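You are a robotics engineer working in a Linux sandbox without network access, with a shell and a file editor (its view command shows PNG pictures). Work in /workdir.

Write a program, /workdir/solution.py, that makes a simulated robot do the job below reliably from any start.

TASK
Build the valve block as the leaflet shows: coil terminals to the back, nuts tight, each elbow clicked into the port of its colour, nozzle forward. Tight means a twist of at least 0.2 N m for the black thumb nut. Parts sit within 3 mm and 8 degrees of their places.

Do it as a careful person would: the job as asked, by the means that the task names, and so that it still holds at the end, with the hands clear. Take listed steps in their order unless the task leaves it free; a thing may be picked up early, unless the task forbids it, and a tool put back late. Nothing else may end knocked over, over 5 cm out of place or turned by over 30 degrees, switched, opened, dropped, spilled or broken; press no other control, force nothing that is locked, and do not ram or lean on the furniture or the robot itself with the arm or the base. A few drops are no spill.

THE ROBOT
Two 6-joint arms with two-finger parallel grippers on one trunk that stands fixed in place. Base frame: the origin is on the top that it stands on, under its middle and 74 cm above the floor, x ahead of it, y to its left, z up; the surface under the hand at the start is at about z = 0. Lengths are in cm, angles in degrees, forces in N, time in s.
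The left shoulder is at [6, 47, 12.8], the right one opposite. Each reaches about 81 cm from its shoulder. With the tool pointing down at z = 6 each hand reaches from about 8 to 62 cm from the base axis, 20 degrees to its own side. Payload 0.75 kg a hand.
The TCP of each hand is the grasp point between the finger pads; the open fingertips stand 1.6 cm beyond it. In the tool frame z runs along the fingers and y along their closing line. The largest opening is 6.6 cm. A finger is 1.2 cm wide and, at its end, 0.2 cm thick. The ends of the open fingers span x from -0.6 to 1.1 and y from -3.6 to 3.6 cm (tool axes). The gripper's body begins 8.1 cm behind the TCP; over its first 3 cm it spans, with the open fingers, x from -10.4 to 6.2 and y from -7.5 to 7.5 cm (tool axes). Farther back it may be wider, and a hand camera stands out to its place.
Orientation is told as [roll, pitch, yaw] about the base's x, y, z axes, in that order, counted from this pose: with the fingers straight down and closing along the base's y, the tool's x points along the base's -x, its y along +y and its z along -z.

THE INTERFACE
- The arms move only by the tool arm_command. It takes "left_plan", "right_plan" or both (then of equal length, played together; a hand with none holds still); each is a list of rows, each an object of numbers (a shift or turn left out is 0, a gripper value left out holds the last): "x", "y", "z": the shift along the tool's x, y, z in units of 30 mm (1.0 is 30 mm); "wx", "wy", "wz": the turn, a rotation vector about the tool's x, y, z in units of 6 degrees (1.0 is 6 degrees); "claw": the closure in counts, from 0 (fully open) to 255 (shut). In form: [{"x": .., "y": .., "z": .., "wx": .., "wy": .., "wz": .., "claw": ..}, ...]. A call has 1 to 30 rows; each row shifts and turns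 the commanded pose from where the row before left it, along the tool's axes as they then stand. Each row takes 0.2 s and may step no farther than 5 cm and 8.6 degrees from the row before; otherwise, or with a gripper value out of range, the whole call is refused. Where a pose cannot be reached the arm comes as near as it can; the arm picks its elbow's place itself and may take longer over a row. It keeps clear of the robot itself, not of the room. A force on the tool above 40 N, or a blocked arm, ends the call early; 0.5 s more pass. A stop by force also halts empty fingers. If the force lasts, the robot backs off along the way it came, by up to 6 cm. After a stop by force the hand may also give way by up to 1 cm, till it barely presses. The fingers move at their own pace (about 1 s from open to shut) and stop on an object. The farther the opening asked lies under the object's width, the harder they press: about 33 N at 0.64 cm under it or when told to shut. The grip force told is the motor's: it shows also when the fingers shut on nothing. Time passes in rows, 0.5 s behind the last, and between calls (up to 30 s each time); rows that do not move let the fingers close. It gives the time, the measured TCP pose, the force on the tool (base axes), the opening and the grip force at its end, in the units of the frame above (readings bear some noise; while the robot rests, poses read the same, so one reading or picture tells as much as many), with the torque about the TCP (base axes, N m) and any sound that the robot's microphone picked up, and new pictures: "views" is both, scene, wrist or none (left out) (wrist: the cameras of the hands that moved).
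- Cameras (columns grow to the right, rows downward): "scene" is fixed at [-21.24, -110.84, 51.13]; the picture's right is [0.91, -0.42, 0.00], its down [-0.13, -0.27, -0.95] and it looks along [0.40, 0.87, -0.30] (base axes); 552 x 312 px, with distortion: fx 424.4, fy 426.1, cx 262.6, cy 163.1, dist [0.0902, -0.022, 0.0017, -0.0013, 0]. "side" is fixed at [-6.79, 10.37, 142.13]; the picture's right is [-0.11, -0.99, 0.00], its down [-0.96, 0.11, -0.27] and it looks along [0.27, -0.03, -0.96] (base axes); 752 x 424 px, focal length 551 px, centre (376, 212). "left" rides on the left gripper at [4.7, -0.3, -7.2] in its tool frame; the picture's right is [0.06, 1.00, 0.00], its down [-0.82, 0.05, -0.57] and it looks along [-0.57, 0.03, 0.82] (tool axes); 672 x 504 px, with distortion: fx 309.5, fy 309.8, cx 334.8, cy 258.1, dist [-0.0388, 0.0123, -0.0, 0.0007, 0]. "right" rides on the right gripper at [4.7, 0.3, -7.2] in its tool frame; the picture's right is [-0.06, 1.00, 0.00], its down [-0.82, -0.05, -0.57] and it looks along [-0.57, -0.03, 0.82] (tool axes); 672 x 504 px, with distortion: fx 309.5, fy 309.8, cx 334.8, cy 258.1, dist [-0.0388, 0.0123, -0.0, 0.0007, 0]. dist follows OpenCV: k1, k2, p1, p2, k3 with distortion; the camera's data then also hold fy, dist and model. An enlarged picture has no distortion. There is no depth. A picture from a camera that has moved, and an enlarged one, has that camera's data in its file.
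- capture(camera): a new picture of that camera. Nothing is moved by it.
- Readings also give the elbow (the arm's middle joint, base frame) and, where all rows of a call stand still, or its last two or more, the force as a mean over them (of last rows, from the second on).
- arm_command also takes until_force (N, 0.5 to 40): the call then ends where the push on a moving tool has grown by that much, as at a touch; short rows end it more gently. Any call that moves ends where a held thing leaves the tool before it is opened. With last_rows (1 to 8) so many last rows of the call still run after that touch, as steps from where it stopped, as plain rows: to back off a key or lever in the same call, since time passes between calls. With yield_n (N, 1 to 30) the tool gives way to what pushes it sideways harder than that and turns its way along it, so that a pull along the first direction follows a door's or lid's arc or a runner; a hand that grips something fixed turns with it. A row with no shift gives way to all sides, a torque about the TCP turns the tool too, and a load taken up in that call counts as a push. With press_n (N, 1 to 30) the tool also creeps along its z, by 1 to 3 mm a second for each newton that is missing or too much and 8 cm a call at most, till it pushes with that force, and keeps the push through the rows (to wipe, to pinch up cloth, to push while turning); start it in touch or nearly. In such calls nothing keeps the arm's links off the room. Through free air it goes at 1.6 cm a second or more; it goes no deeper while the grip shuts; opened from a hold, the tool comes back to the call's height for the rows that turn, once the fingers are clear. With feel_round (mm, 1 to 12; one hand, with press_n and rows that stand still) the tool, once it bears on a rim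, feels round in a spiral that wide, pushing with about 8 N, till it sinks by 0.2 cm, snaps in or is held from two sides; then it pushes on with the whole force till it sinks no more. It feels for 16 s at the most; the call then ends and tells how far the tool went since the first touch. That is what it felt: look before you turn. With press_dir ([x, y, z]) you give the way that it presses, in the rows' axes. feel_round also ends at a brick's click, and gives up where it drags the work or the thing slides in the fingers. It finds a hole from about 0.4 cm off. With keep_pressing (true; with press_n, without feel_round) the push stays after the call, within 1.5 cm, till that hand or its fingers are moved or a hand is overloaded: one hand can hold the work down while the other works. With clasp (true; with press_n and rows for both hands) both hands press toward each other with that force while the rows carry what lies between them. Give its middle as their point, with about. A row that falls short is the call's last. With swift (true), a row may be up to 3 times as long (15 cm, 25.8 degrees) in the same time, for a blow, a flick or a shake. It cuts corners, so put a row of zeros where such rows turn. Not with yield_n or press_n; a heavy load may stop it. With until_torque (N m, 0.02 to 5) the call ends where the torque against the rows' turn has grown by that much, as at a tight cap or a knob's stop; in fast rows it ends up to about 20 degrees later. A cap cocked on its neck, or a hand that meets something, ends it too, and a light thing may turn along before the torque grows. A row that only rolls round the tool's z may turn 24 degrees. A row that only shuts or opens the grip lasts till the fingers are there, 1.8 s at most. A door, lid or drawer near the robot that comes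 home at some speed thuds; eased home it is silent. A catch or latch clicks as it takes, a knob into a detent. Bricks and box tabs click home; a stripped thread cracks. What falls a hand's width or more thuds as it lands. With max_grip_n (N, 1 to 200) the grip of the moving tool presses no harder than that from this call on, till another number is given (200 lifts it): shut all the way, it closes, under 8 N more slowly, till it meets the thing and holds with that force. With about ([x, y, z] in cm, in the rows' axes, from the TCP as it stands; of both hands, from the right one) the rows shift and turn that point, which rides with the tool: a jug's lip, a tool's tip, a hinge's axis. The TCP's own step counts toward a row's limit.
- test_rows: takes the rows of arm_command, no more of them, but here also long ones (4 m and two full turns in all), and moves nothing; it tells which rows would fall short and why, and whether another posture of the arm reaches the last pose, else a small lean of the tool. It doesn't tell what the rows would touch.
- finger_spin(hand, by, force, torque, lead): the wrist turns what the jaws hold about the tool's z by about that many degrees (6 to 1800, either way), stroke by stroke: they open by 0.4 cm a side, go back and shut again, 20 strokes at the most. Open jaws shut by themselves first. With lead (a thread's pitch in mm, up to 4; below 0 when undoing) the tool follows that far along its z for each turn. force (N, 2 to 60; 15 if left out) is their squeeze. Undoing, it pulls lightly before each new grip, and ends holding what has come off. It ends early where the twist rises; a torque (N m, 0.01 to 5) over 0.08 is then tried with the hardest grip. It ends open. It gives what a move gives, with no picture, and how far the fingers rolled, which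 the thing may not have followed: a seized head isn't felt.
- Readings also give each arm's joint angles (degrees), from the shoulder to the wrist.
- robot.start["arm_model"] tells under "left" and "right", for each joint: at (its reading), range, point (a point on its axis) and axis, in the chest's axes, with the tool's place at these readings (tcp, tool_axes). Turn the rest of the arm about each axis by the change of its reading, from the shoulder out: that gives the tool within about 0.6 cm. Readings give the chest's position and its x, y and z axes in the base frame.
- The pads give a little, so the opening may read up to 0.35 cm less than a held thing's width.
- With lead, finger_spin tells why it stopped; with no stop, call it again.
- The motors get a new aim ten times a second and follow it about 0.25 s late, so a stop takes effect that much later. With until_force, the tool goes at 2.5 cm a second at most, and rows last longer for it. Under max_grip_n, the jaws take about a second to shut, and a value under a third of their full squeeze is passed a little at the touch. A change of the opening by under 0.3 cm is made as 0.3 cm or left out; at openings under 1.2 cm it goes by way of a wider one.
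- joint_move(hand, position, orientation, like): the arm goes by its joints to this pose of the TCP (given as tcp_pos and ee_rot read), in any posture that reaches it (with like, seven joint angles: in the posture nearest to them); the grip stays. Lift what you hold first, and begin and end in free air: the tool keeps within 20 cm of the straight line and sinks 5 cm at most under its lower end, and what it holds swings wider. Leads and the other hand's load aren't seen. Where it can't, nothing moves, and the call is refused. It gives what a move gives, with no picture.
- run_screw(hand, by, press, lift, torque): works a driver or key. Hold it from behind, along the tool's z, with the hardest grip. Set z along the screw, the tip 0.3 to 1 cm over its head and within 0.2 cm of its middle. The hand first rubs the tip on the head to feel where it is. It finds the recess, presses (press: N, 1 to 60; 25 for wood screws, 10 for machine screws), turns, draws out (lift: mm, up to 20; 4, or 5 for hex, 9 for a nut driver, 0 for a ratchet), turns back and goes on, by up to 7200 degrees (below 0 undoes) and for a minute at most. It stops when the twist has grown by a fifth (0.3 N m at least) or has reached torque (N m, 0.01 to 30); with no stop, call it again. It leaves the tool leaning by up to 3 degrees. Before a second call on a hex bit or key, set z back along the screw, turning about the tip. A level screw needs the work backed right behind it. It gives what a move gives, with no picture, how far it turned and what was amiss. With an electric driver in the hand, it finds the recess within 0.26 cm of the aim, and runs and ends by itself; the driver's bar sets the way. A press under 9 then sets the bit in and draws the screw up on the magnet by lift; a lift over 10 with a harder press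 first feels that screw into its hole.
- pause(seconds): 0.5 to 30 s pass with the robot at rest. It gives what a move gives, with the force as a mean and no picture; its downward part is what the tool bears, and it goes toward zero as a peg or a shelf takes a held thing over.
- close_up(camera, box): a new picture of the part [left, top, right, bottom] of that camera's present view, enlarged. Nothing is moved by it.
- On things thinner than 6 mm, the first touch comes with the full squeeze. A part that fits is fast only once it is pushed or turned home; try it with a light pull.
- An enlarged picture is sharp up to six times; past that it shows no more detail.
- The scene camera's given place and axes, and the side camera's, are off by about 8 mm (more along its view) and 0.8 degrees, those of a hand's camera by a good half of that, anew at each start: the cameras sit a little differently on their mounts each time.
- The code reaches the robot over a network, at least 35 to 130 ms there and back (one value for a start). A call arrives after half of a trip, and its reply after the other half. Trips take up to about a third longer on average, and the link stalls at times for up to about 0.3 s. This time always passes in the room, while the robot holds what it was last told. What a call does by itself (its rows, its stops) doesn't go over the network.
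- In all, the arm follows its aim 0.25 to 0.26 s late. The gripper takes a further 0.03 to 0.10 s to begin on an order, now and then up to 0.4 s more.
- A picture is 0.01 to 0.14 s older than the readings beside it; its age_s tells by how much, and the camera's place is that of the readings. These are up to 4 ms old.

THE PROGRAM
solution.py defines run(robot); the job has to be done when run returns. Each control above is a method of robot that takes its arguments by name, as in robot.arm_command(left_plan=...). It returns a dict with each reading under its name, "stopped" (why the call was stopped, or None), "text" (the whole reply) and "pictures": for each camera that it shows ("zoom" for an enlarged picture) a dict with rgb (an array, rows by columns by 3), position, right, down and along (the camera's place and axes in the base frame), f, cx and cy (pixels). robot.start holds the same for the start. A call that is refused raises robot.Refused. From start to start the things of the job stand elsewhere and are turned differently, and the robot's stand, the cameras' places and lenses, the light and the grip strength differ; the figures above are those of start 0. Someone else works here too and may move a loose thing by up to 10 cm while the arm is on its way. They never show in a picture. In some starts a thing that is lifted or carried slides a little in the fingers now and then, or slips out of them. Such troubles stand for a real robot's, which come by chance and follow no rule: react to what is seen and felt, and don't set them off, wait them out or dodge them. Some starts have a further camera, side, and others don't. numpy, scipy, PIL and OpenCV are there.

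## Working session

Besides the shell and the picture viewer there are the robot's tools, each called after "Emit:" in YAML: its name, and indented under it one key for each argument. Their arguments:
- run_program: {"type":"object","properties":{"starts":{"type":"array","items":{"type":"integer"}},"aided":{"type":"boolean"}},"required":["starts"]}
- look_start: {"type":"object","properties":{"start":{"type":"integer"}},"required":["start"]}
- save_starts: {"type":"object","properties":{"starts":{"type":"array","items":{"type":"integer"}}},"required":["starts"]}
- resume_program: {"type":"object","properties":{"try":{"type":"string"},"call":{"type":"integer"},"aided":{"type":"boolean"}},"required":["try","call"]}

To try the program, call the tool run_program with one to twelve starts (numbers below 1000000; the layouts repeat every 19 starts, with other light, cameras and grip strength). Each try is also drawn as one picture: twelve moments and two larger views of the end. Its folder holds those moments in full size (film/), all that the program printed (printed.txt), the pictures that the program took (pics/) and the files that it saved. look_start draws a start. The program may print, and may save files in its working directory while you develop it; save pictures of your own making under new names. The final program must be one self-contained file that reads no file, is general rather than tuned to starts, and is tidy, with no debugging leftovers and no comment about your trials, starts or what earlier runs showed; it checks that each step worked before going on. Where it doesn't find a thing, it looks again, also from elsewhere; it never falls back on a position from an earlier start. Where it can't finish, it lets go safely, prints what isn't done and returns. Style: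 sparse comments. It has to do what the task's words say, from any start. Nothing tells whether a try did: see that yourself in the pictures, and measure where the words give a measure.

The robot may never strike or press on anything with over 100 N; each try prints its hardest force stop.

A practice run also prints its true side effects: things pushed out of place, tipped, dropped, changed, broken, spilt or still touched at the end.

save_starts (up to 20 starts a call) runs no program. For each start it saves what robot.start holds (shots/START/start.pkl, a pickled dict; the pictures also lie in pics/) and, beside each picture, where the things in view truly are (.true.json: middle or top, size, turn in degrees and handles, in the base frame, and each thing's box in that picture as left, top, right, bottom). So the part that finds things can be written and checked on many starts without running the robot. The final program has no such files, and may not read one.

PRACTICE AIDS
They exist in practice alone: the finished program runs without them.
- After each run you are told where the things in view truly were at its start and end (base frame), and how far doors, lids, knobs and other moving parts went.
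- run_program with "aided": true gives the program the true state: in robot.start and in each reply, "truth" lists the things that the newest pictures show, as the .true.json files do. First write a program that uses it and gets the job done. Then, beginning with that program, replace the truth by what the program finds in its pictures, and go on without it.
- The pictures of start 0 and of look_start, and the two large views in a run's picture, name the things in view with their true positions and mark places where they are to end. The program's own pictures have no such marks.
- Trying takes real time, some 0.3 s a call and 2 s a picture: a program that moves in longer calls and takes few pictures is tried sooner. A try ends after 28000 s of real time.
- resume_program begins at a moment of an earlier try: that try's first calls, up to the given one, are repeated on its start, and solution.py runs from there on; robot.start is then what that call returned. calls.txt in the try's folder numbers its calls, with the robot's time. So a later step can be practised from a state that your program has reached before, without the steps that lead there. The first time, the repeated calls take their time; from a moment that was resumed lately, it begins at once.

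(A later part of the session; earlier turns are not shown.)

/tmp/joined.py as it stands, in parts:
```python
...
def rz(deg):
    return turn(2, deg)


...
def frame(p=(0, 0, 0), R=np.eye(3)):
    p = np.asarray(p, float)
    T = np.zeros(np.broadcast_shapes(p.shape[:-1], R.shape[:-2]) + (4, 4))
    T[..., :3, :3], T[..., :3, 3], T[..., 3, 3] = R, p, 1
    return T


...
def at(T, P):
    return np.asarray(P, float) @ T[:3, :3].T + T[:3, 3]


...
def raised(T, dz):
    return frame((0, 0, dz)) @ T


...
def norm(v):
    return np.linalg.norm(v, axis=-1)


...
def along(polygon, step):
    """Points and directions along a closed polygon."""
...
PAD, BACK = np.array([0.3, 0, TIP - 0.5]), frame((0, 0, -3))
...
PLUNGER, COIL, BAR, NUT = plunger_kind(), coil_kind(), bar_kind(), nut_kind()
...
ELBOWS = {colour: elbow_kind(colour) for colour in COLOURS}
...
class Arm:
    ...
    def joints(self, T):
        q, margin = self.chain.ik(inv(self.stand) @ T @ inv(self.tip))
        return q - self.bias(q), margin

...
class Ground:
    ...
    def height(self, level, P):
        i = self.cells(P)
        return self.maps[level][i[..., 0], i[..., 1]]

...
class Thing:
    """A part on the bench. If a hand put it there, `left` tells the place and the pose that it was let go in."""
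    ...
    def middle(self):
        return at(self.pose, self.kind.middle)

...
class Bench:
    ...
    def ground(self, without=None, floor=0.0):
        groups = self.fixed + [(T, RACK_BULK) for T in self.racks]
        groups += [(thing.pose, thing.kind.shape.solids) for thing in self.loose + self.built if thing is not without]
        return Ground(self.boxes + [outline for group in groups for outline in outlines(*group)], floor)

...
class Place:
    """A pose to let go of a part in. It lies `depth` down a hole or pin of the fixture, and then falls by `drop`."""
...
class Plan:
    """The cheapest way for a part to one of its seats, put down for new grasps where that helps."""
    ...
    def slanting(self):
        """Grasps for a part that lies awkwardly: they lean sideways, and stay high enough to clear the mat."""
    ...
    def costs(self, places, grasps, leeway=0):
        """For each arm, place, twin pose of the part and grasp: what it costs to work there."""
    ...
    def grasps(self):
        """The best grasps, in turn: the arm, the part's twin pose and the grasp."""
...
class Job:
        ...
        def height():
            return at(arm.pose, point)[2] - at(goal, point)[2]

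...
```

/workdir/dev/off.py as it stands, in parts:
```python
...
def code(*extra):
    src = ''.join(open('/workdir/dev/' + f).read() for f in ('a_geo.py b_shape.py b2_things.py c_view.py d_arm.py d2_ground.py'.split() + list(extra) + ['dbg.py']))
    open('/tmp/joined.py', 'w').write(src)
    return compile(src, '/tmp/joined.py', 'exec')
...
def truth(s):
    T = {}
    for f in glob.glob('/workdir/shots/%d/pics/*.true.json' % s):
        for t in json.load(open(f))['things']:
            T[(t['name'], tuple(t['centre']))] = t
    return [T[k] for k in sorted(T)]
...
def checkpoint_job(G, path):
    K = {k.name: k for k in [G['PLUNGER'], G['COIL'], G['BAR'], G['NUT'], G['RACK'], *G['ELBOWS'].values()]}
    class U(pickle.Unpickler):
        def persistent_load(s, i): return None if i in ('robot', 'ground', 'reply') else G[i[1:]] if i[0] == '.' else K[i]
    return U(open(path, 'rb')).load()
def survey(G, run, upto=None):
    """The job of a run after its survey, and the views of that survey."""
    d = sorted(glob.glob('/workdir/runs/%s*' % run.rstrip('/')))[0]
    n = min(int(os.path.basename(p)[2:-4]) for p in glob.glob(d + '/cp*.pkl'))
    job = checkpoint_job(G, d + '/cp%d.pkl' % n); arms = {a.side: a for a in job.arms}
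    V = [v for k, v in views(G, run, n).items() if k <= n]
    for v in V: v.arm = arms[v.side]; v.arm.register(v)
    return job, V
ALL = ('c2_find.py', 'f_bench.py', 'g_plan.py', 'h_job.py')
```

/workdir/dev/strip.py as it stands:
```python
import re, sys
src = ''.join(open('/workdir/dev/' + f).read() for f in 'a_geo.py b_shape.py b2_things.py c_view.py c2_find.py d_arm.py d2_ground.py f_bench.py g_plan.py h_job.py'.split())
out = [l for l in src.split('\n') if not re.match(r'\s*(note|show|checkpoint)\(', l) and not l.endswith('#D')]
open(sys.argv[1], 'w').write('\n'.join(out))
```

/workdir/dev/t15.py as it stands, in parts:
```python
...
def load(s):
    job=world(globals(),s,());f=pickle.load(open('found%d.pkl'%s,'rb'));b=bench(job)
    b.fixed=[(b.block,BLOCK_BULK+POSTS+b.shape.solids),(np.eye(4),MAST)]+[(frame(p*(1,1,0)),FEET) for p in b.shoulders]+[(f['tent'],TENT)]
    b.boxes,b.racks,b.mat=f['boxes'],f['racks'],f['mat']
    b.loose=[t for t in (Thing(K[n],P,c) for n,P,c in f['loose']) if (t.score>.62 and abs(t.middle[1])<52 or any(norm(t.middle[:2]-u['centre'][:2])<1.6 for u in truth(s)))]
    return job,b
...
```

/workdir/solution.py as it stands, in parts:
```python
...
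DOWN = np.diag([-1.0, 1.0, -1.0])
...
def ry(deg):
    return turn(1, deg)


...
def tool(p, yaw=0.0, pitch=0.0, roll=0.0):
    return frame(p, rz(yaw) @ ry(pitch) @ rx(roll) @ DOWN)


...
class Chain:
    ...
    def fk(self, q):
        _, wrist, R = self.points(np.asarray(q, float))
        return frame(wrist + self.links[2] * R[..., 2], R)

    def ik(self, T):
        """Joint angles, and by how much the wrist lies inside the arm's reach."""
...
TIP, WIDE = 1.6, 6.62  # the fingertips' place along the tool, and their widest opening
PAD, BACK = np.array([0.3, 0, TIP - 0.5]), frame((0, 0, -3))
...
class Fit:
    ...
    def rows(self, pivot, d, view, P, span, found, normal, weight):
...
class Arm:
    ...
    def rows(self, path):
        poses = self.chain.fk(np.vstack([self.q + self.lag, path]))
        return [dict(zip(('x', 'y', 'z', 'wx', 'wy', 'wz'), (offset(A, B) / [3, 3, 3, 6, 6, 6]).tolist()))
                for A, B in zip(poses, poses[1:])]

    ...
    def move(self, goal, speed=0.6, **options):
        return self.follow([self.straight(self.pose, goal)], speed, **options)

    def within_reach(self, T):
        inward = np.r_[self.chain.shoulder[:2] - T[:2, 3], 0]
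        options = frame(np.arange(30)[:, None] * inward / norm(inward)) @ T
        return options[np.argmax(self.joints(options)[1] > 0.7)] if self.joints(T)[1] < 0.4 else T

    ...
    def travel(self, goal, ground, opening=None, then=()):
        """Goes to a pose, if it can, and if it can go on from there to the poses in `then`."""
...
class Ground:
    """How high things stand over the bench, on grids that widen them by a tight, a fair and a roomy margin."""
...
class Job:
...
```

```bash
cd /workdir/runs/051_start102; awk '$2>840 && $2<1130' calls.txt | grep -E 'capture|close_up' | tr '\n' ';' | cut -c1-1800; echo; cat > /workdir/pv.py <<'E'
import sys,glob,json
from PIL import Image,ImageDraw
d=glob.glob('/workdir/runs/%s*'%sys.argv[1])[0];cols=int(sys.argv[2]);w=int(sys.argv[3]);ims=[]
for n in sys.argv[4:]:
    f=glob.glob('%s/pics/%03d_*.png'%(d,int(n)))[0]
    im=Image.open(f).convert('RGB');im=im.resize((w,w*3//4),Image.LANCZOS);ImageDraw.Draw(im).text((3,3),f.split('/')[-1],fill=(255,255,0));ims.append(im)
o=Image.new('RGB',(cols*w,-(-len(ims)//cols)*(w*3//4)))
for i,im in enumerate(ims):o.paste(im,(i%cols*w,i//cols*(w*3//4)))
o.save('/tmp/a.png')
E
ls pics | grep png | sed 's/.png//' | sort -n | awk -F_ '$1>560 && $1<900' | tr '\n' ' '; python3 - <<'E'
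import pickle,glob
import numpy as np
for s in range(19):
    st=pickle.load(open('/workdir/shots/%d/start.pkl'%s,'rb'))
    m=st['arm_model']
    print(s, np.round(np.array(m['left']['point'][1])+st['chest position'],1), np.round(np.array(m['right']['point'][1])+st['chest position'],1), m['right']['range'][0], m['left']['range'][0])
E
```

```text
523 842.9 s close_up;526 846.9 s capture;527 847.8 s close_up;530 857.3 s close_up;533 860.1 s capture;536 863.2 s capture;539 866.3 s capture;540 867.0 s close_up;548 876.6 s capture;549 877.4 s close_up;557 885.9 s capture;558 886.6 s close_up;568 901.7 s capture;571 904.7 s capture;574 907.7 s capture;577 910.9 s capture;580 913.9 s capture;583 916.7 s capture;588 923.3 s capture;591 926.3 s capture;594 929.3 s capture;597 932.5 s capture;600 935.3 s capture;603 938.0 s capture;606 948.5 s capture;607 949.5 s close_up;617 964.5 s capture;620 967.5 s capture;623 970.5 s capture;626 973.7 s capture;629 976.7 s capture;632 979.5 s capture;637 986.1 s capture;640 989.1 s capture;643 992.1 s capture;646 995.3 s capture;649 998.1 s capture;652 1001.0 s capture;657 1016.6 s capture;660 1019.5 s capture;663 1022.5 s capture;666 1025.7 s capture;669 1028.5 s capture;672 1031.3 s capture;677 1039.1 s capture;680 1042.1 s capture;683 1045.1 s capture;686 1048.3 s capture;689 1051.1 s capture;692 1053.9 s capture;695 1064.7 s capture;696 1066.0 s close_up;704 1077.2 s capture;705 1078.0 s close_up;708 1088.8 s close_up;715 1097.6 s close_up;719 1107.2 s close_up;720 1107.7 s capture;736 1126.9 s close_up;

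572_zoom 576_right 577_zoom 580_zoom 583_right 586_right 589_right 590_zoom 598_right 599_zoom 607_right 608_zoom 619_left 622_left 625_left 628_left 631_left 634_left 639_right 642_right 645_right 648_right 651_right 654_right 658_right 659_zoom 669_left 672_left 675_left 678_left 681_left 684_left 689_right 692_right 695_right 698_right 702_right 705_right 710_left 713_left 716_left 719_left 722_left 725_left 730_right 733_right 736_right 740_right 743_right 746_right 749_right 750_zoom 758_right 759_zoom 762_zoom 769_zoom 774_zoom 775_right 791_zoom 794_zoom 801_zoom 804_zoom 805_right 828_left 833_right 834_zoom 837_zoom 843_zoom 847_zoom 848_right 863_zoom 867_zoom 874_zoom 877_zoom 878_right 893_right 896_right 897_zoom 0 [ 6.  47.  12.8] [  6.  -47.   12.8] [-175.0, 175.0] [-175.0, 175.0]
1 [ 6.  47.  12.8] [  6.  -47.   12.8] [-175.0, 175.0] [-175.0, 175.0]
2 [ 6.  47.  12.8] [  6.  -47.   12.8] [-175.0, 175.0] [-175.0, 175.0]
3 [ 6.  47.  12.8] [  6.  -47.   12.8] [-175.0, 175.0] [-175.0, 175.0]
4 [ 6.  47.  12.8] [  6.  -47.   12.8] [-175.0, 175.0] [-175.0, 175.0]
5 [ 6.  47.  12.8] [  6.  -47.   12.8] [-175.0, 175.0] [-175.0, 175.0]
6 [ 6.  47.  12.8] [  6.  -47.   12.8] [-175.0, 175.0] [-175.0, 175.0]
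7 [ 6.  47.  12.8] [  6.  -47.   12.8] [-175.0, 175.0] [-175.0, 175.0]
8 [ 6.  47.  12.8] [  6.  -47.   12.8] [-175.0, 175.0] [-175.0, 175.0]
9 [ 6.  47.  12.8] [  6.  -47.   12.8] [-175.0, 175.0] [-175.0, 175.0]
10 [ 6.  47.  12.8] [  6.  -47.   12.8] [-175.0, 175.0] [-175.0, 175.0]
11 [ 6.  47.  12.8] [  6.  -47.   12.8] [-175.0, 175.0] [-175.0, 175.0]
12 [ 6.  47.  12.8] [  6.  -47.   12.8] [-175.0, 175.0] [-175.0, 175.0]
13 [ 6.  47.  12.8] [  6.  -47.   12.8] [-175.0, 175.0] [-175.0, 175.0]
14 [ 6.  47.  12.8] [  6.  -47.   12.8] [-175.0, 175.0] [-175.0, 175.0]
15 [ 6.  47.  12.8] [  6.  -47.   12.8] [-175.0, 175.0] [-175.0, 175.0]
16 [ 6.  47.  12.8] [  6.  -47.   12.8] [-175.0, 175.0] [-175.0, 175.0]
17 [ 6.  47.  12.8] [  6.  -47.   12.8] [-175.0, 175.0] [-175.0, 175.0]
18 [ 6.  47.  12.8] [  6.  -47.   12.8] [-175.0, 175.0] [-175.0, 175.0]
```

```bash
cd /workdir; python3 pv.py 051_start102 4 400 572 576 577 580 583 586 589 590 598 599 607 608 651 654 658 659
```

```text
(no output)
```

View /tmp/a.png

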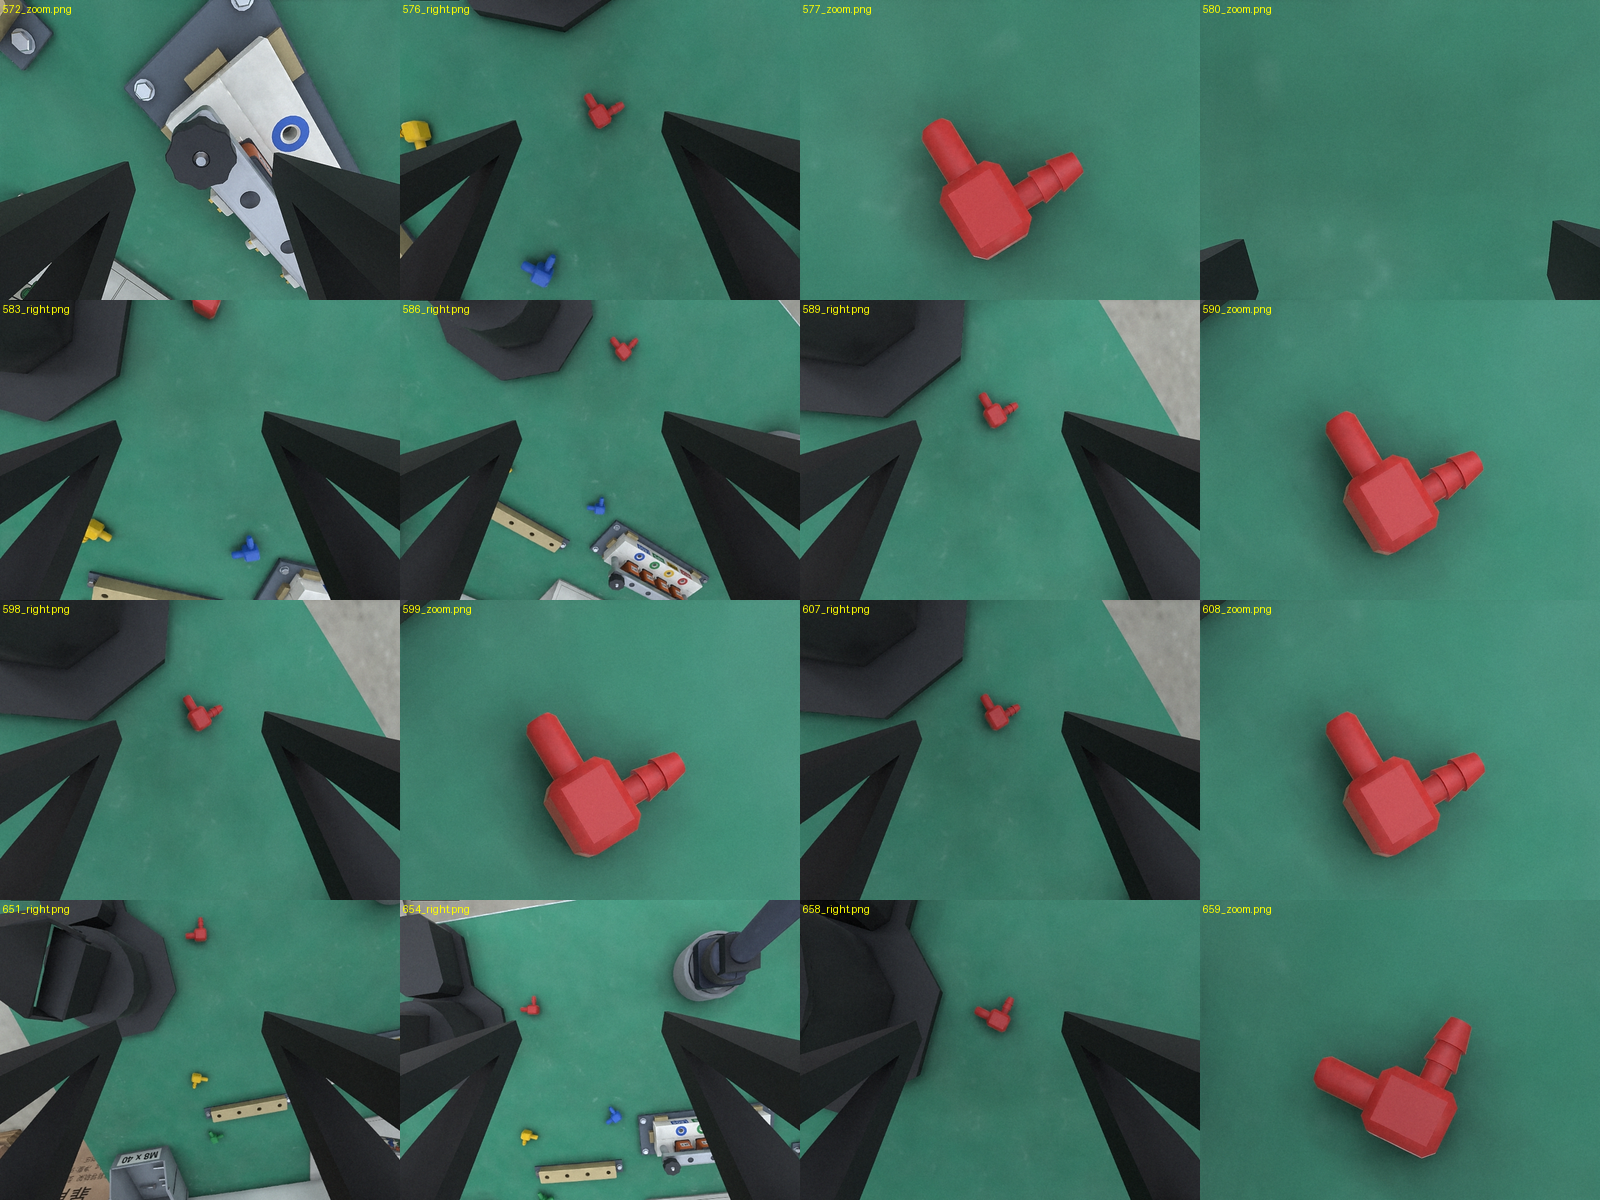

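```bash
cd /workdir/dev; ls -d ../runs/04[3-7]* | tr '\n' ' '; ls ../runs/043_start*/ | grep -c cp; grep -l "Plan" t*.py | tr '\n' ' '; for f in $(grep -l "Plan" t*.py | tail -2); do echo "--- $f"; cat $f; done; grep -n "own foot" -r . --include=*.py | head; grep -rhoE "would fall short[^.]*\." ../runs/*/printed.txt | sed 's/[0-9]\+/N/g' | sort | uniq -c | sort -rn | head
```

```text
../runs/043_start19 ../runs/043_start20 ../runs/043_start21 ../runs/043_start22 ../runs/043_start23 ../runs/043_start25 ../runs/043_start26 ../runs/043_start27 ../runs/043_start28 ../runs/043_start29 ../runs/043_start33 ../runs/043_start36 ../runs/044_start21 ../runs/045_start21 ../runs/046_start21 ../runs/047_start24 ../runs/047_start30 ../runs/047_start31 ../runs/047_start32 ../runs/047_start34 ../runs/047_start35 ../runs/047_start37 ../runs/047_start38 ../runs/047_start39 ../runs/047_start40 297
t15.py t21.py t24.py t29.py t33.py --- t29.py
from t15 import *
job,b=load(14)
th=[t for t in b.loose if t.kind is ELBOWS['red']][0]
print(th.pose.round(2), b.block[:3,3], [r.round(2) for r in b.racks]);print([(t.kind.name,t.middle.round(1)) for t in b.loose if norm(t.middle-th.middle)<10])
b.loose=[th]
p=Plan(job.arms,b,th)
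print(p.cost,len(list(p.shifts())),len(p.choices),len(p.firm))
print(p.clear([th.pose],0),p.clear([th.pose],1),p.clear([th.pose],2))
t=p.costs([Place(th.pose,near=True)],p.choices)
for a,_,tw,g in np.argwhere(np.isfinite(t)): print(a,g,p.choices[g].firm,t[a,0,tw,g].round(1),p.choices[g].width,(th.pose@p.choices[g].hand)[:3,2].round(2))
--- t33.py
from off import *
exec(code(*ALL))
job=checkpoint_job(globals(),'/workdir/runs/037_start12/cp393.pkl');b=job.bench
th=[t for t in b.loose if t.kind is BAR][0];print(th.pose.round(2),b.fixed[-1][0].round(2),b.block[:3,3])
print([(t['name'],t['centre'],t['size'],t.get('yaw')) for t in truth(12) if 'leaf' in t['name']])
p=Plan(job.arms,b,th);print(p.cost,len(list(p.shifts())),len(p.choices),len(p.firm))
t=p.costs([Place(th.pose,rough=True)],p.choices)
for a,_,tw,g in np.argwhere(np.isfinite(t))[:30]: print(a,g,p.choices[g].firm,t[a,0,tw,g].round(1),(th.pose@p.choices[g].hand)[:3,2].round(2),(th.pose@p.choices[g].hand)[:3,3].round(1))
print([(offset(th.pose,pl.pose).round().tolist(),v.round(1)) for pl,v in zip(p.places,p.values) if pl.rough])
from PIL import Image
H=p.ground.maps[0];im=np.uint8(np.clip(H*12,0,255));im[H>0]=np.maximum(im[H>0],50)
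c=Ground.cells(at(th.pose,along(BAR.points,.2)[0]));im[c[:,0],c[:,1]]=255
V=views(globals(),'037_start12',393)
o=Image.new('RGB',(1400,560));o.paste(Image.fromarray(im[::-1,::-1][50:610,250:950]),(0,0));o.paste(Image.fromarray(V[max(k for k in V if k<393)].raw),(700,0));o.save('/tmp/a.png')
./d_arm.py:8:    WAIST = -75.5, 63  # farther round, the arm would meet its own foot
./bak/d_arm.py:8:    WAIST = -75.5, 63  # farther round, the arm would meet its own foot
./bak/solution_051.py:662:    WAIST = -75.5, 63  # farther round, the arm would meet its own foot
      1 would fall short: row N, N, N (row N: the arm is stretched; short by N.
      1 would fall short': 'row N, N, N (row N: the arm is stretched; short by N.
```

```bash
cd /workdir/dev; cat spy.py | cut -c1-220; cat mk.sh; cat ../sl.sh; python3 - <<'E'
import pickle
st=pickle.load(open('/workdir/shots/0/start.pkl','rb'))
for k,v in st['arm_model']['right'].items(): print(k,v)
E
```

```text
import pickle as _pk, sys as _sys, traceback as _tb, os as _os, json as _js, time as _tm
np.set_printoptions(precision=2, suppress=True, linewidth=200)
_OPT = _js.load(open('/workdir/dev/opt.json')) if _os.path.exists('/workdir/dev/opt.json') else {}
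_EV = []
class Spy:
    def __init__(s, robot):
        s.robot, s.start, s.Refused, s.n, s.k = robot, robot.start, robot.Refused, 0, 0
        s.f = open('spy.txt', 'w'); s.p = open('views.pkl', 'wb')
        global SPY; SPY = s
    def __getattr__(s, name):
        def call(**k):
            r = getattr(s.robot, name)(**k); s.n += 1
            fr = [f.name for f in _tb.extract_stack()[:-1] if f.filename.endswith('solution.py')][3:]
            h = 'left' if 'left_plan' in k else 'right' if 'right_plan' in k else k.get('hand')
            o = {a: (len(b) if a.endswith('plan') else b) for a, b in k.items() if a != 'box'}
            extra = [l for l in r['text'].split('\n') if l and not l.startswith(('t:', 'left_', 'right_', 'chest', 'stops so')) and 'joints allow' not in l]
            print(s.n, r.get('t'), '>'.join(fr), name, o, *([r[h + x] for x in ('_tcp_pos', '_ee_rot', '_force', '_opening')] if h and h + '_force' in r else []), ' | '.join(extra)[:600] if h else '', file=s.f, flush=Tru
            return r
        return call
def note(*a):
    if a[0] == 'TROUBLE' and not isinstance(a[1], Trouble): print('BUG', repr(a[1])[:300], [(f.name, f.lineno) for f in _tb.extract_tb(a[1].__traceback__)][-3:]); raise KeyboardInterrupt('bug')
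    if a[0] in ('TROUBLE', 'STUCK', 'gone', 'NOT DONE', 'BAR', 'BINDS'): _EV.append('%d %s' % (SPY.n, a[0] if a[0] in ('STUCK', 'gone', 'BAR', 'BINDS') else ' '.join(map(str, a[a[0] == 'TROUBLE':]))[:44].replace('the ', 
    print('   #', SPY.n, *[round(float(x), 2) if isinstance(x, (float, np.floating)) else x for x in a], file=SPY.f, flush=True)
def show(v, *pairs):
    _pk.dump(dict(n=SPY.n, fits=[T for _, T in pairs]), SPY.p)
    im = np.ascontiguousarray(v.raw).copy()
    for (shape, T), col in zip(pairs, [(255, 0, 255), (255, 255, 0), (0, 255, 255)]):
        P = at(T, shape.edges(at(inv(T), v.eye))[0])
        for u in v.pixels(P[v.shows(P)]): cv2.circle(im, tuple(np.round(u * 16).astype(int).tolist()), 12, col, -1, cv2.LINE_AA, 4)
    cv2.imwrite('v%03d.jpg' % SPY.n, im[..., ::-1])
_KINDS = {k.name: k for k in [PLUNGER, COIL, BAR, NUT, RACK, *ELBOWS.values()]}
class _P(_pk.Pickler):
    def persistent_id(s, o):
        if isinstance(o, Spy): return 'robot'
        if isinstance(o, Kind): return o.name
        if isinstance(o, type) and globals().get(o.__name__) is o: return '.' + o.__name__
        if isinstance(o, (Ground, Plan, Exception, Grasp)): return 'ground'
        if isinstance(o, dict) and 'left_tcp_pos' in o: return 'reply'
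class _U(_pk.Unpickler):
    def persistent_load(s, i):
        return SPY if i == 'robot' else None if i in ('ground', 'reply') else globals()[i[1:]] if i[0] == '.' else _KINDS[i]
def checkpoint(job, tag):
    note('=== checkpoint', tag)
    _P(open('cp%d.pkl' % SPY.n, 'wb')).dump((job, SPY.start))if 0 else _P(open('cp%d.pkl' % SPY.n, 'wb')).dump(job)
    SPY.k += 1
    if SPY.k > _OPT.get('steps', 999): raise KeyboardInterrupt('enough')
def resumed(robot):
    if 'resume' not in _OPT: return None
    job = _U(open(_OPT['resume'], 'rb')).load(); SPY.n = int(_OPT['resume'].split('cp')[-1][:-4])
    job.ground = job.bench.ground(floor=3); job.tried = [t for t in job.tried if len(t) == 2]; job.tight = getattr(job, 'tight', 0); job.trouble = None; job.used = []; job.clicked = getattr(job, 'clicked', set())
    for a in job.arms: a.reply = robot.start; a.last_seen = None; a.clicked = job.clicked; a.part = None
    job.bench.tumbled = getattr(job.bench, 'tumbled', False)
    for t in job.bench.loose: t.sure = getattr(t, 'sure', False); t.left = getattr(t, 'left', None)
    return job
_look = Arm.look
def look(self, *a, **k):
    v = _look(self, *a, **k)
    _pk.dump(dict(n=SPY.n, side=self.side, q=v.q, opening=v.opening, jpg=cv2.imencode('.png', v.raw)[1], f=v.f, centre=v.centre, pose=v.pose, hand=v.hand), SPY.p); SPY.p.flush()
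    return v
Arm.look = look
_run = run
def run(robot):
    try: _run(Spy(robot))
    except KeyboardInterrupt as e: print('halted at', SPY.n, e)
    finally: print(SPY.n, 'calls;', len(_EV), 'events:', '; '.join(_EV[:5] + _EV[5:][-1:]))
_follow = Arm.follow
def follow(self, legs, *a, **k):
    q, lag = self.q.copy(), self.lag.copy(); r = _follow(self, legs, *a, **k)
    d = legs[-1][-1] - legs[-1][-2]
    print(_js.dumps([self.side, *[np.round(v, 3).tolist() for v in (q, lag, legs[-1][-1], d, self.q)], len(legs), self.load is not None, a]), file=open('moves.txt', 'a'))
    return r
Arm.follow = follow
_play = Arm.play
def play(self, *a, **k):
    r = _play(self, *a, **k)
    if r: print(_js.dumps([self.side, self.q.round(3).tolist(), self.behind.round(3).tolist(), self.reply[self.side + '_force'], self.reply[self.side + '_moment'], self.load is not None]), file=open('forces.txt', 'a'))
    return r
Arm.play = play
#!/bin/bash
# usage: mk.sh '{"steps":2,"resume":"/workdir/runs/X/cpN.pkl"}'
cd /workdir/dev; echo "${1:-{\}}" > opt.json; cat a_geo.py b_shape.py b2_things.py c_view.py c2_find.py d_arm.py d2_ground.py f_bench.py g_plan.py h_job.py $2 spy.py > ../solution.py; cd ..; python3 -c "import solution"; rm -rf __pycache__
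#!/bin/bash
# sl.sh run from to pattern width
awk -v a=$2 -v b=$3 '{n=($1=="#")?$2:$1; if (n>=a && n<=b) print}' /workdir/runs/$1*/spy.txt | grep -E "${4:-#}" | sed -E 's/advance>//; s/arm_command //; s/>play>play//; s/follow>follow//; s/np.float64//g; s/  +/ /g; s/; the commanded pose is now the measured one//' | cut -c1-${5:-200}
at [52.0, 18.11, 0.0, 58.03, -0.08, 105.02, 51.65]
range [[-175.0, 175.0], [-104.0, 70.0], [0.0, 0.0], [2.0, 178.0], [-175.0, 175.0], [-105.0, 126.0], [-175.0, 175.0]]
point [[6.0, -47.0, -4.8], [6.0, -47.0, 0.0], [6.0, -47.0, 0.0], [15.23, -35.19, 26.67], [27.18, -19.89, 31.45], [33.16, -12.24, 33.85], [33.04, -12.41, 23.38]]
axis [[0.0, 0.0, 1.0], [-0.788, 0.6156, 0.0], [0.0, 0.0, 0.0], [-0.788, 0.6156, 0.0], [0.5977, 0.7651, 0.2395], [-0.7878, 0.6159, -0.0013], [-0.0115, -0.0168, -0.9998]]
slides [False, False, False, False, False, False, False]
tcp [32.93, -12.57, 13.88]
tool_axes [[-0.9999, -0.0049, 0.0108], [-0.0051, 0.9998, -0.0168], [-0.0107, -0.0168, -0.9998]]
```

```bash
cd /workdir/runs; for d in 043_* 047_* 04[0-2]_* 03[7-9]_*; do echo "$d $(grep -hE '# [0-9]+ (TROUBLE|gone)' $d/spy.txt | sed -E 's/ +# //' | cut -c1-60 | head -3 | tr '\n' ';')"; done | grep ';' | cut -c1-200; cat ../dev/t15.py | head -30; grep -rn "own foot\|itself" ../runs/0[01]*/printed.txt | cut -c1-260 | head -8
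```

```text
043_start19 264 gone coil [49.35 -6.    1.4 ];
043_start21 165 gone plunger [31.48  9.    1.38];403 TROUBLE no view of the point [ 60. -63.   1.];
043_start22 395 TROUBLE the nut is not where it was;399 gone nut [ 71.78 -38.2    0.75];405 gone nut [ 38.73 -19.1    0.74];
043_start23 201 gone coil [ 58.69 -46.4    1.4 ];214 TROUBLE the coil is not where it was;
043_start36 251 gone coil [ 57.54 -46.34   1.4 ];
047_start24 143 gone plunger [31.6  23.8   1.38];
047_start31 640 gone yellow elbow [ 53.13 -18.04   0.8 ];
047_start34 187 gone plunger [31.6  41.6   1.38];371 TROUBLE the bar is not where it was;374 gone bar [12.08 10.38  0.48];
047_start35 756 gone blue elbow [68.06 53.86  0.8 ];
047_start37 424 gone nut [ 52.42 -48.64   0.75];
047_start38 442 TROUBLE the left arm did not get to its pose;532 TROUBLE no bar is in sight;612 TROUBLE no bar is in sight;
047_start40 185 TROUBLE the plunger is not where it was;247 TROUBLE the coil is not where it was put;492 TROUBLE the nut is not where it was;
041_start3 809 TROUBLE the blue elbow is not where it was;822 TROUBLE the blue elbow is not where it was;829 TROUBLE the blue elbow is not where it was;
037_start12 174 gone plunger [46.6  36.6   1.38];393 TROUBLE no grasp brings the bar to its seat;397 TROUBLE no grasp brings the bar to its seat;
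037_start14 197 gone coil [10.08 11.79  1.4 ];553 TROUBLE there is nowhere to put the red elbow;553 TROUBLE again there is nowhere to put the red elbow;
037_start18 485 gone nut [ 52.69 -48.89   0.75];491 gone nut [ 54.21 -52.75   0.75];759 TROUBLE the red elbow does not go in;
037_start2 475 TROUBLE no view of the point [ 59. -62.   1.];
037_start3 171 TROUBLE the left arm did not get to its pose: None;174 gone plunger [47.56 21.2   1.38];486 TROUBLE the nut is not where it was;
037_start4 276 gone coil [ 58.63 -46.61   1.4 ];
037_start8 360 gone bar [11.34 -4.74  0.45];583 TROUBLE the red elbow is not where it was;586 gone red elbow [ 28.66 -23.7    0.81];
037_start9 245 TROUBLE the coil is not where it was;939 TROUBLE no view of the point [59. 48.  1.];983 TROUBLE no view of the point [59. 48.  1.];
038_start0 154 TROUBLE the plunger slipped out of the fingers;523 TROUBLE the nut does not get tight;535 TROUBLE the nut does not get tight;
038_start15 182 gone plunger [31.52 41.68  1.38];248 gone coil [ 58.75 -46.06   1.4 ];260 TROUBLE the coil is not where it was;
038_start16 249 TROUBLE the coil is not where it was;268 TROUBLE the left arm did not get to its pose;290 TROUBLE the left arm did not get to its pose;
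038_start17 212 gone coil [ 58.03 -46.4    1.4 ];509 TROUBLE the nut does not get tight;1051 TROUBLE no red elbow is in sight;
038_start18 409 gone nut [ 52.69 -48.95   0.75];415 gone nut [ 53.58 -52.66   0.75];421 gone nut [ 50.14 -50.89   0.75];
038_start3 671 TROUBLE the left arm did not get to its pose;673 TROUBLE the left arm did not get to its pose;
038_start5 235 gone coil [ 59.09 -46.4    1.4 ];686 TROUBLE the green elbow is not where it was;
from t12 import *
K={k.name:k for k in [PLUNGER,COIL,BAR,NUT,*ELBOWS.values()]}
def load(s):
    job=world(globals(),s,());f=pickle.load(open('found%d.pkl'%s,'rb'));b=bench(job)
    b.fixed=[(b.block,BLOCK_BULK+POSTS+b.shape.solids),(np.eye(4),MAST)]+[(frame(p*(1,1,0)),FEET) for p in b.shoulders]+[(f['tent'],TENT)]
    b.boxes,b.racks,b.mat=f['boxes'],f['racks'],f['mat']
    b.loose=[t for t in (Thing(K[n],P,c) for n,P,c in f['loose']) if (t.score>.62 and abs(t.middle[1])<52 or any(norm(t.middle[:2]-u['centre'][:2])<1.6 for u in truth(s)))]
    return job,b
if __name__=='__main__':
  for s in map(int,sys.argv[1:]):
    job,b=load(s);line='%d'%s;t0=time.time()
    for kinds in [PLUNGER],[COIL],[BAR],[NUT],list(ELBOWS.values()):
        todo=[t for k in kinds for t in b.loose if t.kind is k];fails=0
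        while todo:
            th=todo.pop(0);kind=th.kind;seats=b.vacancies(kind)
            if not seats: continue
            p=Plan(job.arms,b,th);c=p.cost
            if np.isfinite(c):
                arm,P,g=next(p.grasps());arm.load=g;pl,_=next(p.destinations(arm));fails=0
                line+=' %s%.0f%s'%(kind.name.split()[-1][0],c,('' if pl.final else 'P' if pl.depth==1 else 'R' if pl.depth else '*')+'/'*(not g.square)+'L'*(pl.final and pl.cost>0))
                if pl.final: seats=[pl]
            elif fails<len(todo): todo.append(th);fails+=1;continue
            else: line+=' [%s %s]'%(kind.name,th.middle[:2].round())
            b.loose.remove(th);b.built.append(Thing(kind,raised(seats[0].pose,-seats[0].drop)))
    print(line,'%.0fs'%(time.time()-t0),flush=True)grep: 039_start0/spy.txt: No such file or directory
```

```bash
cd /workdir/dev; cat > t39.py <<'E'
"""How often does a part that is moved by up to 10 cm end where no grasp is found?"""
from off import *
exec(code(*ALL))
RUNS={int(d.split('start')[1])%19:os.path.basename(d) for d in sorted(glob.glob('/workdir/runs/047_*')+glob.glob('/workdir/runs/043_*'))}
def load(s):
    d='/workdir/runs/'+RUNS[s]
    n=min(int(os.path.basename(p)[2:-4]) for p in glob.glob(d+'/cp*.pkl'))
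    job=checkpoint_job(globals(),d+'/cp%d.pkl'%n);b=job.bench
    b.loose=[t for t in b.loose if t.score>.55 and abs(t.middle[1])<50 and any(norm(t.middle[:2]-u['centre'][:2])<2 and t.kind.name.split()[-1] in u['name'] for u in truth(s))]
    return job,b
ORDER=[PLUNGER,COIL,BAR,NUT,*ELBOWS.values()]
def takeable(job,b,th):
    p=Plan.__new__(Plan);p.arms,p.bench,p.thing,p.kind,p.used=job.arms,b,th,th.kind,[]
    p.ground=b.ground(th);firm=[g for g in th.kind.grasps if g.lifts]
    c=p.costs([Place(th.pose,near=True)],firm).min()
    if np.isfinite(c): return 0,c
    g=list(p.slanting())
    c=p.costs([Place(th.pose,near=True)],g).min() if g else np.inf
    return (1,c) if np.isfinite(c) else (2,c)
def samples(s,N,rng):
    job,b=load(s);all_=list(b.loose)
    for th in all_:
        b.loose=[t for t in all_ if ORDER.index(t.kind)>=ORDER.index(th.kind) and t is not th]
        g=b.ground();old=th.pose
        for _ in range(N):
            for _ in range(30):
                d=rz(rng.uniform(0,360))[:,0]*rng.uniform(4,10)
                T=frame(d)@frame(th.middle*(1,1,0))@frame(R=rz(rng.uniform(-30,30)))@frame(-th.middle*(1,1,0))@old
                P=at(T,np.vstack([th.kind.points,along(th.kind.points,1)[0]]))
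                if g.height(2,P).max()==0 and P[:,0].min()>-8: break
            else: continue
            if old[2,3]>1.6 and th.kind in ELBOWS.values(): continue
            t=Thing(th.kind,T);b.loose.append(t)
            yield job,b,t
            b.loose.remove(t)
if __name__=='__main__':
    rng=np.random.default_rng(1);tot=np.zeros(3,int)
    for s in map(int,sys.argv[1:]):
        if s not in RUNS: continue
        bad=[]
        for job,b,t in samples(s,8,rng):
            k,c=takeable(job,b,t);tot[k]+=1
            if k==2: bad.append('%s(%d,%d)'%(t.kind.name.split()[-1][0],*t.middle[:2]))
        print(s,' '.join(bad),flush=True)
    print(tot)
E
(timeout 550 python3 t39.py 0 1 2 3 4 5 6 7 8 9 > /tmp/o1 2>&1 & timeout 550 python3 t39.py 10 11 12 13 14 15 16 17 18 > /tmp/o2 2>&1; wait); cat /tmp/o1 /tmp/o2
```

```text
0 e(69,-23)
1 
2 n(-2,-10) n(-2,-8) n(-5,-14) n(-6,-16)
3 
4 n(-3,-16)
5 
6 b(5,11)
7 
8 n(-4,-32) n(-5,-34) c(-1,17)
9 p(-3,16)
[1138   28   11]
10 
11 
12 e(66,-14)
13 
14 c(-1,12) c(-2,11) c(-4,15)
15 b(6,12)
16 
17 
18 b(6,-13) b(6,-13) b(7,3)
[1007   18    8]
```

```bash
cd /workdir/runs/051_start102; sed -n '527,568p;604,616p' calls.txt | tr '\n' ';'; cd /workdir/dev; cat > t40.py <<'E'
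from t39 import *
job,b=load(7)
th=[t for t in b.loose if t.kind is ELBOWS['red']][0]
print(th.pose.round(2),th.middle)
b.loose=[t for t in b.loose if t.kind in ELBOWS.values()]
m=th.middle*(1,1,0)
th.pose=frame((1.9,-31.4,0),rz(-8))@frame(-m)@th.pose
print(takeable(job,b,th))
p=Plan(job.arms,b,th,[],False);print(p.cost)
try:
  for arm,pose,g in p.grasps():
    H=pose@g.hand;print(arm.side,g.width,g.square,H[:3,2].round(2),arm.joints(H)[0].round(),arm.joints(H@BACK)[0].round(),arm.joints(raised(H@BACK,3))[0].round())
except Trouble as e: print(e)
E
python3 t40.py
```

```text
527 847.8 s close_up;528 852.7 s test_rows;529 857.1 s arm_command;530 857.3 s close_up;531 857.5 s test_rows;532 860.0 s arm_command;533 860.1 s capture;534 860.9 s test_rows;535 863.1 s arm_command;536 863.2 s capture;537 863.9 s test_rows;538 866.1 s arm_command;539 866.3 s capture;540 867.0 s close_up;541 874.3 s test_rows;542 874.5 s test_rows;543 874.6 s test_rows;544 874.8 s test_rows;545 875.0 s test_rows;546 875.2 s test_rows;547 876.4 s arm_command;548 876.6 s capture;549 877.4 s close_up;550 883.7 s test_rows;551 883.9 s test_rows;552 884.0 s test_rows;553 884.2 s test_rows;554 884.3 s test_rows;555 884.5 s test_rows;556 885.8 s arm_command;557 885.9 s capture;558 886.6 s close_up;559 893.6 s test_rows;560 893.7 s test_rows;561 894.0 s test_rows;562 894.1 s test_rows;563 894.3 s test_rows;564 894.5 s test_rows;565 898.3 s arm_command;566 898.5 s test_rows;567 901.5 s arm_command;568 901.7 s capture;604 945.5 s test_rows;605 948.3 s arm_command;606 948.5 s capture;607 949.5 s close_up;608 957.1 s test_rows;609 957.2 s test_rows;610 957.4 s test_rows;611 957.5 s test_rows;612 957.7 s test_rows;613 957.9 s test_rows;614 961.3 s arm_command;615 961.5 s test_rows;616 964.4 s arm_command;[[  1.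     0.     0.    11.67]
 [  0.     0.     1.   -29.14]
 [  0.    -1.     0.     0.8 ]
 [  0.     0.     0.     1.  ]] [ 10.866 -28.889   0.8  ]
(1, np.float64(3.625168646041864))
33.21131939080318
right 3.3 False [-0.51 -0.14 -0.85] [ 67.  -6. 151.  27.  61.  52.] [ 63. -10. 147.  24.  69.  54.] [ 63. -15. 144.  22.  76.  57.]
right 3.3 False [-0.51 -0.03 -0.86] [ 64. -10. 154.  30.  57.  48.] [ 60. -14. 151.  26.  65.  50.] [ 60. -20. 148.  25.  73.  54.]
right 3.3 False [-0.51 -0.14 -0.85] [  68.   -7.  150.   27.   61. -126.] [  65.  -10.  147.   24.   69. -125.] [  65.  -16.  144.   23.   76. -121.]
right 3.3 False [-0.65 -0.12 -0.75] [  60.   -0.  150.   32.   66. -140.] [  57.   -3.  146.   28.   73. -138.] [  57.   -9.  144.   27.   80. -134.]
right 3.3 False [-0.65 -0.12 -0.75] [ 59.   1. 150.  32.  65.  39.] [ 55.  -2. 146.  28.  72.  41.] [ 55.  -8. 144.  27.  79.  45.]
right 3.3 False [-0.77 -0.1  -0.63] [  54.    7.  148.   35.   71. -150.] [  50.    5.  144.   31.   77. -148.] [  50.   -1.  143.   30.   83. -144.]
no grasp brings the red elbow to its seat
```

```bash
cd /workdir/dev; cat > x9.py <<'E'

def run(robot):
    job = Job(robot); arm = job.arms[1]
    arm.move(arm.within_reach(raised(arm.pose, 2)))
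    arm.travel(tool((14, -28, 14), 0, 20), Ground([], 0), WIDE)
    print(arm.q.round())
    def test(q):
        q = np.array(q, float)
        path = np.linspace(arm.q, arm.chain.ik(raised(arm.chain.fk(q), 8))[0], 6)[1:]
        t = robot.test_rows(right_plan=arm.rows(np.vstack([path, q])))['text']
        return t
    for q in ([67,-6,151,27,61,52],[64,-10,154,30,57,48],[68,-7,150,27,61,-126],[60,0,150,32,66,-140],[59,1,150,32,65,39],[54,7,148,35,71,-150]):
        print(q, test(q)[:420].replace('\n', ' | '))
    import pickle
    out = []
    for yaw in range(-180, 180, 30):
        for az in range(90, 271, 20):
            for tilt in (0, 15, 30, 40, 50, 60):
                R = rz(az) @ ry(-tilt) @ rz(-az) @ rz(yaw) @ DOWN
                H = frame((1.9, -31.4, 0.8), R) @ frame(-PAD)
                q, m = arm.chain.ik(H)
                if m > 0.5 and (q > arm.chain.limits[:, 0] + 2).all() and (q < arm.chain.limits[:, 1] - 2).all() and (tilt or az == 90):
                    out.append((yaw, az, tilt, q, test(q)))
    pickle.dump(out, open('probe.pkl', 'wb')); print(len(out))
E
python3 strip.py /tmp/base.py; cat /tmp/base.py x9.py > ../solution.py
```

```text
(no output)
```

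Emit:
run_program:
  starts: [102]
  aided: true

```text
start 102: the program ran to its end; ended at 81 s after 509 calls; force stops 0; side effects: none; picture: runs/052_start102/film.png
truly, at the start (base frame, cm): valve plunger middle [43.6, 8.8, 1.4], turned -122.0 degrees; valve coil middle [42.9, -1.4, 1.4], turned -153.0 degrees; valve plunger middle [21.8, 25.5, 1.4], turned -55.0 degrees; valve coil middle [28.3, 20.1, 1.4], turned -168.0 degrees; valve plunger middle [22.5, 12.9, 1.4], turned -66.0 degrees; valve coil middle [12.6, 8.8, 1.4], turned -46.0 degrees; valve plunger middle [23.1, 7.6, 1.4], turned -22.0 degrees; valve coil middle [18.9, 34.1, 1.4], turned 19.0 degrees; clamp bar middle [19.0, -3.3, 0.5], turned -93.0 degrees; red hose elbow middle [10.9, -29.0, 0.8], turned -144.0 degrees; yellow hose elbow middle [28.8, -36.7, 0.8], turned 16.0 degrees; green hose elbow middle [43.8, -35.9, 0.8], turned 144.0 degrees; blue hose elbow middle [25.2, -19.0, 0.8], turned -113.0 degrees; black thumb nut middle [32.7, -17.8, 0.8], turned -169.0 degrees; black thumb nut middle [24.1, -5.4, 0.8], turned 104.0 degrees; air manifold middle [31.4, 0.0, 4.6], turned -90.0 degrees
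truly, at the end (base frame, cm): valve plunger middle [43.6, 8.8, 1.4], turned -122.0 degrees; valve coil middle [42.9, -1.4, 1.4], turned -153.0 degrees; valve plunger middle [21.8, 25.5, 1.4], turned -55.0 degrees; valve coil middle [28.3, 20.1, 1.4], turned -168.0 degrees; valve plunger middle [22.5, 12.9, 1.4], turned -66.0 degrees; valve coil middle [12.6, 8.8, 1.4], turned -46.0 degrees; valve plunger middle [23.1, 7.6, 1.4], turned -22.0 degrees; valve coil middle [18.9, 34.1, 1.4], turned 19.0 degrees; clamp bar middle [19.0, -3.3, 0.5], turned -93.0 degrees; red hose elbow middle [10.9, -29.0, 0.8], turned -144.0 degrees; yellow hose elbow middle [28.8, -36.7, 0.8], turned 16.0 degrees; green hose elbow middle [43.8, -35.9, 0.8], turned 144.0 degrees; blue hose elbow middle [25.2, -19.0, 0.8], turned -113.0 degrees; black thumb nut middle [32.7, -17.8, 0.8], turned -169.0 degrees; black thumb nut middle [24.1, -5.4, 0.8], turned 104.0 degrees; air manifold middle [31.4, 0.0, 4.6], turned -90.0 degrees
[ 52. -19. 129.  16.  83.  48.]
[67, -6, 151, 27, 61, 52] right hand would fall short: row 6 (row 6: the arm would meet the robot's body; short by 5.9 cm and 0.0 degrees; no clear posture reaches the last pose from here; it does with the tool turned by [-13.0, 2.0, 7.0] degrees about the base axes)
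[64, -10, 154, 30, 57, 48] right hand would fall short: row 6 (row 6: the arm would meet the robot's body; short by 5.5 cm and 0.0 degrees; no clear posture reaches the last pose from here; it does with the tool turned by [-13.0, 1.0, 7.0] degrees about the base axes)
[68, -7, 150, 27, 61, -126] every row is in reach
[60, 0, 150, 32, 66, -140] right hand would fall short: row 6 (row 6: the arm would meet the robot's body; short by 6.5 cm and 0.0 degrees; no clear posture reaches the last pose from here; it does with the tool turned by [-8.0, -9.0, 9.0] degrees about the base axes)
[59, 1, 150, 32, 65, 39] right hand would fall short: row 6 (row 6: the arm would meet the robot's body; short by 6.3 cm and 0.0 degrees; no clear posture reaches the last pose from here; it does with the tool turned by [-12.0, 1.0, 10.0] degrees about the base axes)
[54, 7, 148, 35, 71, -150] right hand would fall short: row 6 (row 6: the arm would meet the robot's body; short by 3.4 cm and 0.0 degrees; no clear posture reaches the last pose from here; it does with the tool turned by [-6.0, -10.0, 10.0] degrees about the base axes)
500
```

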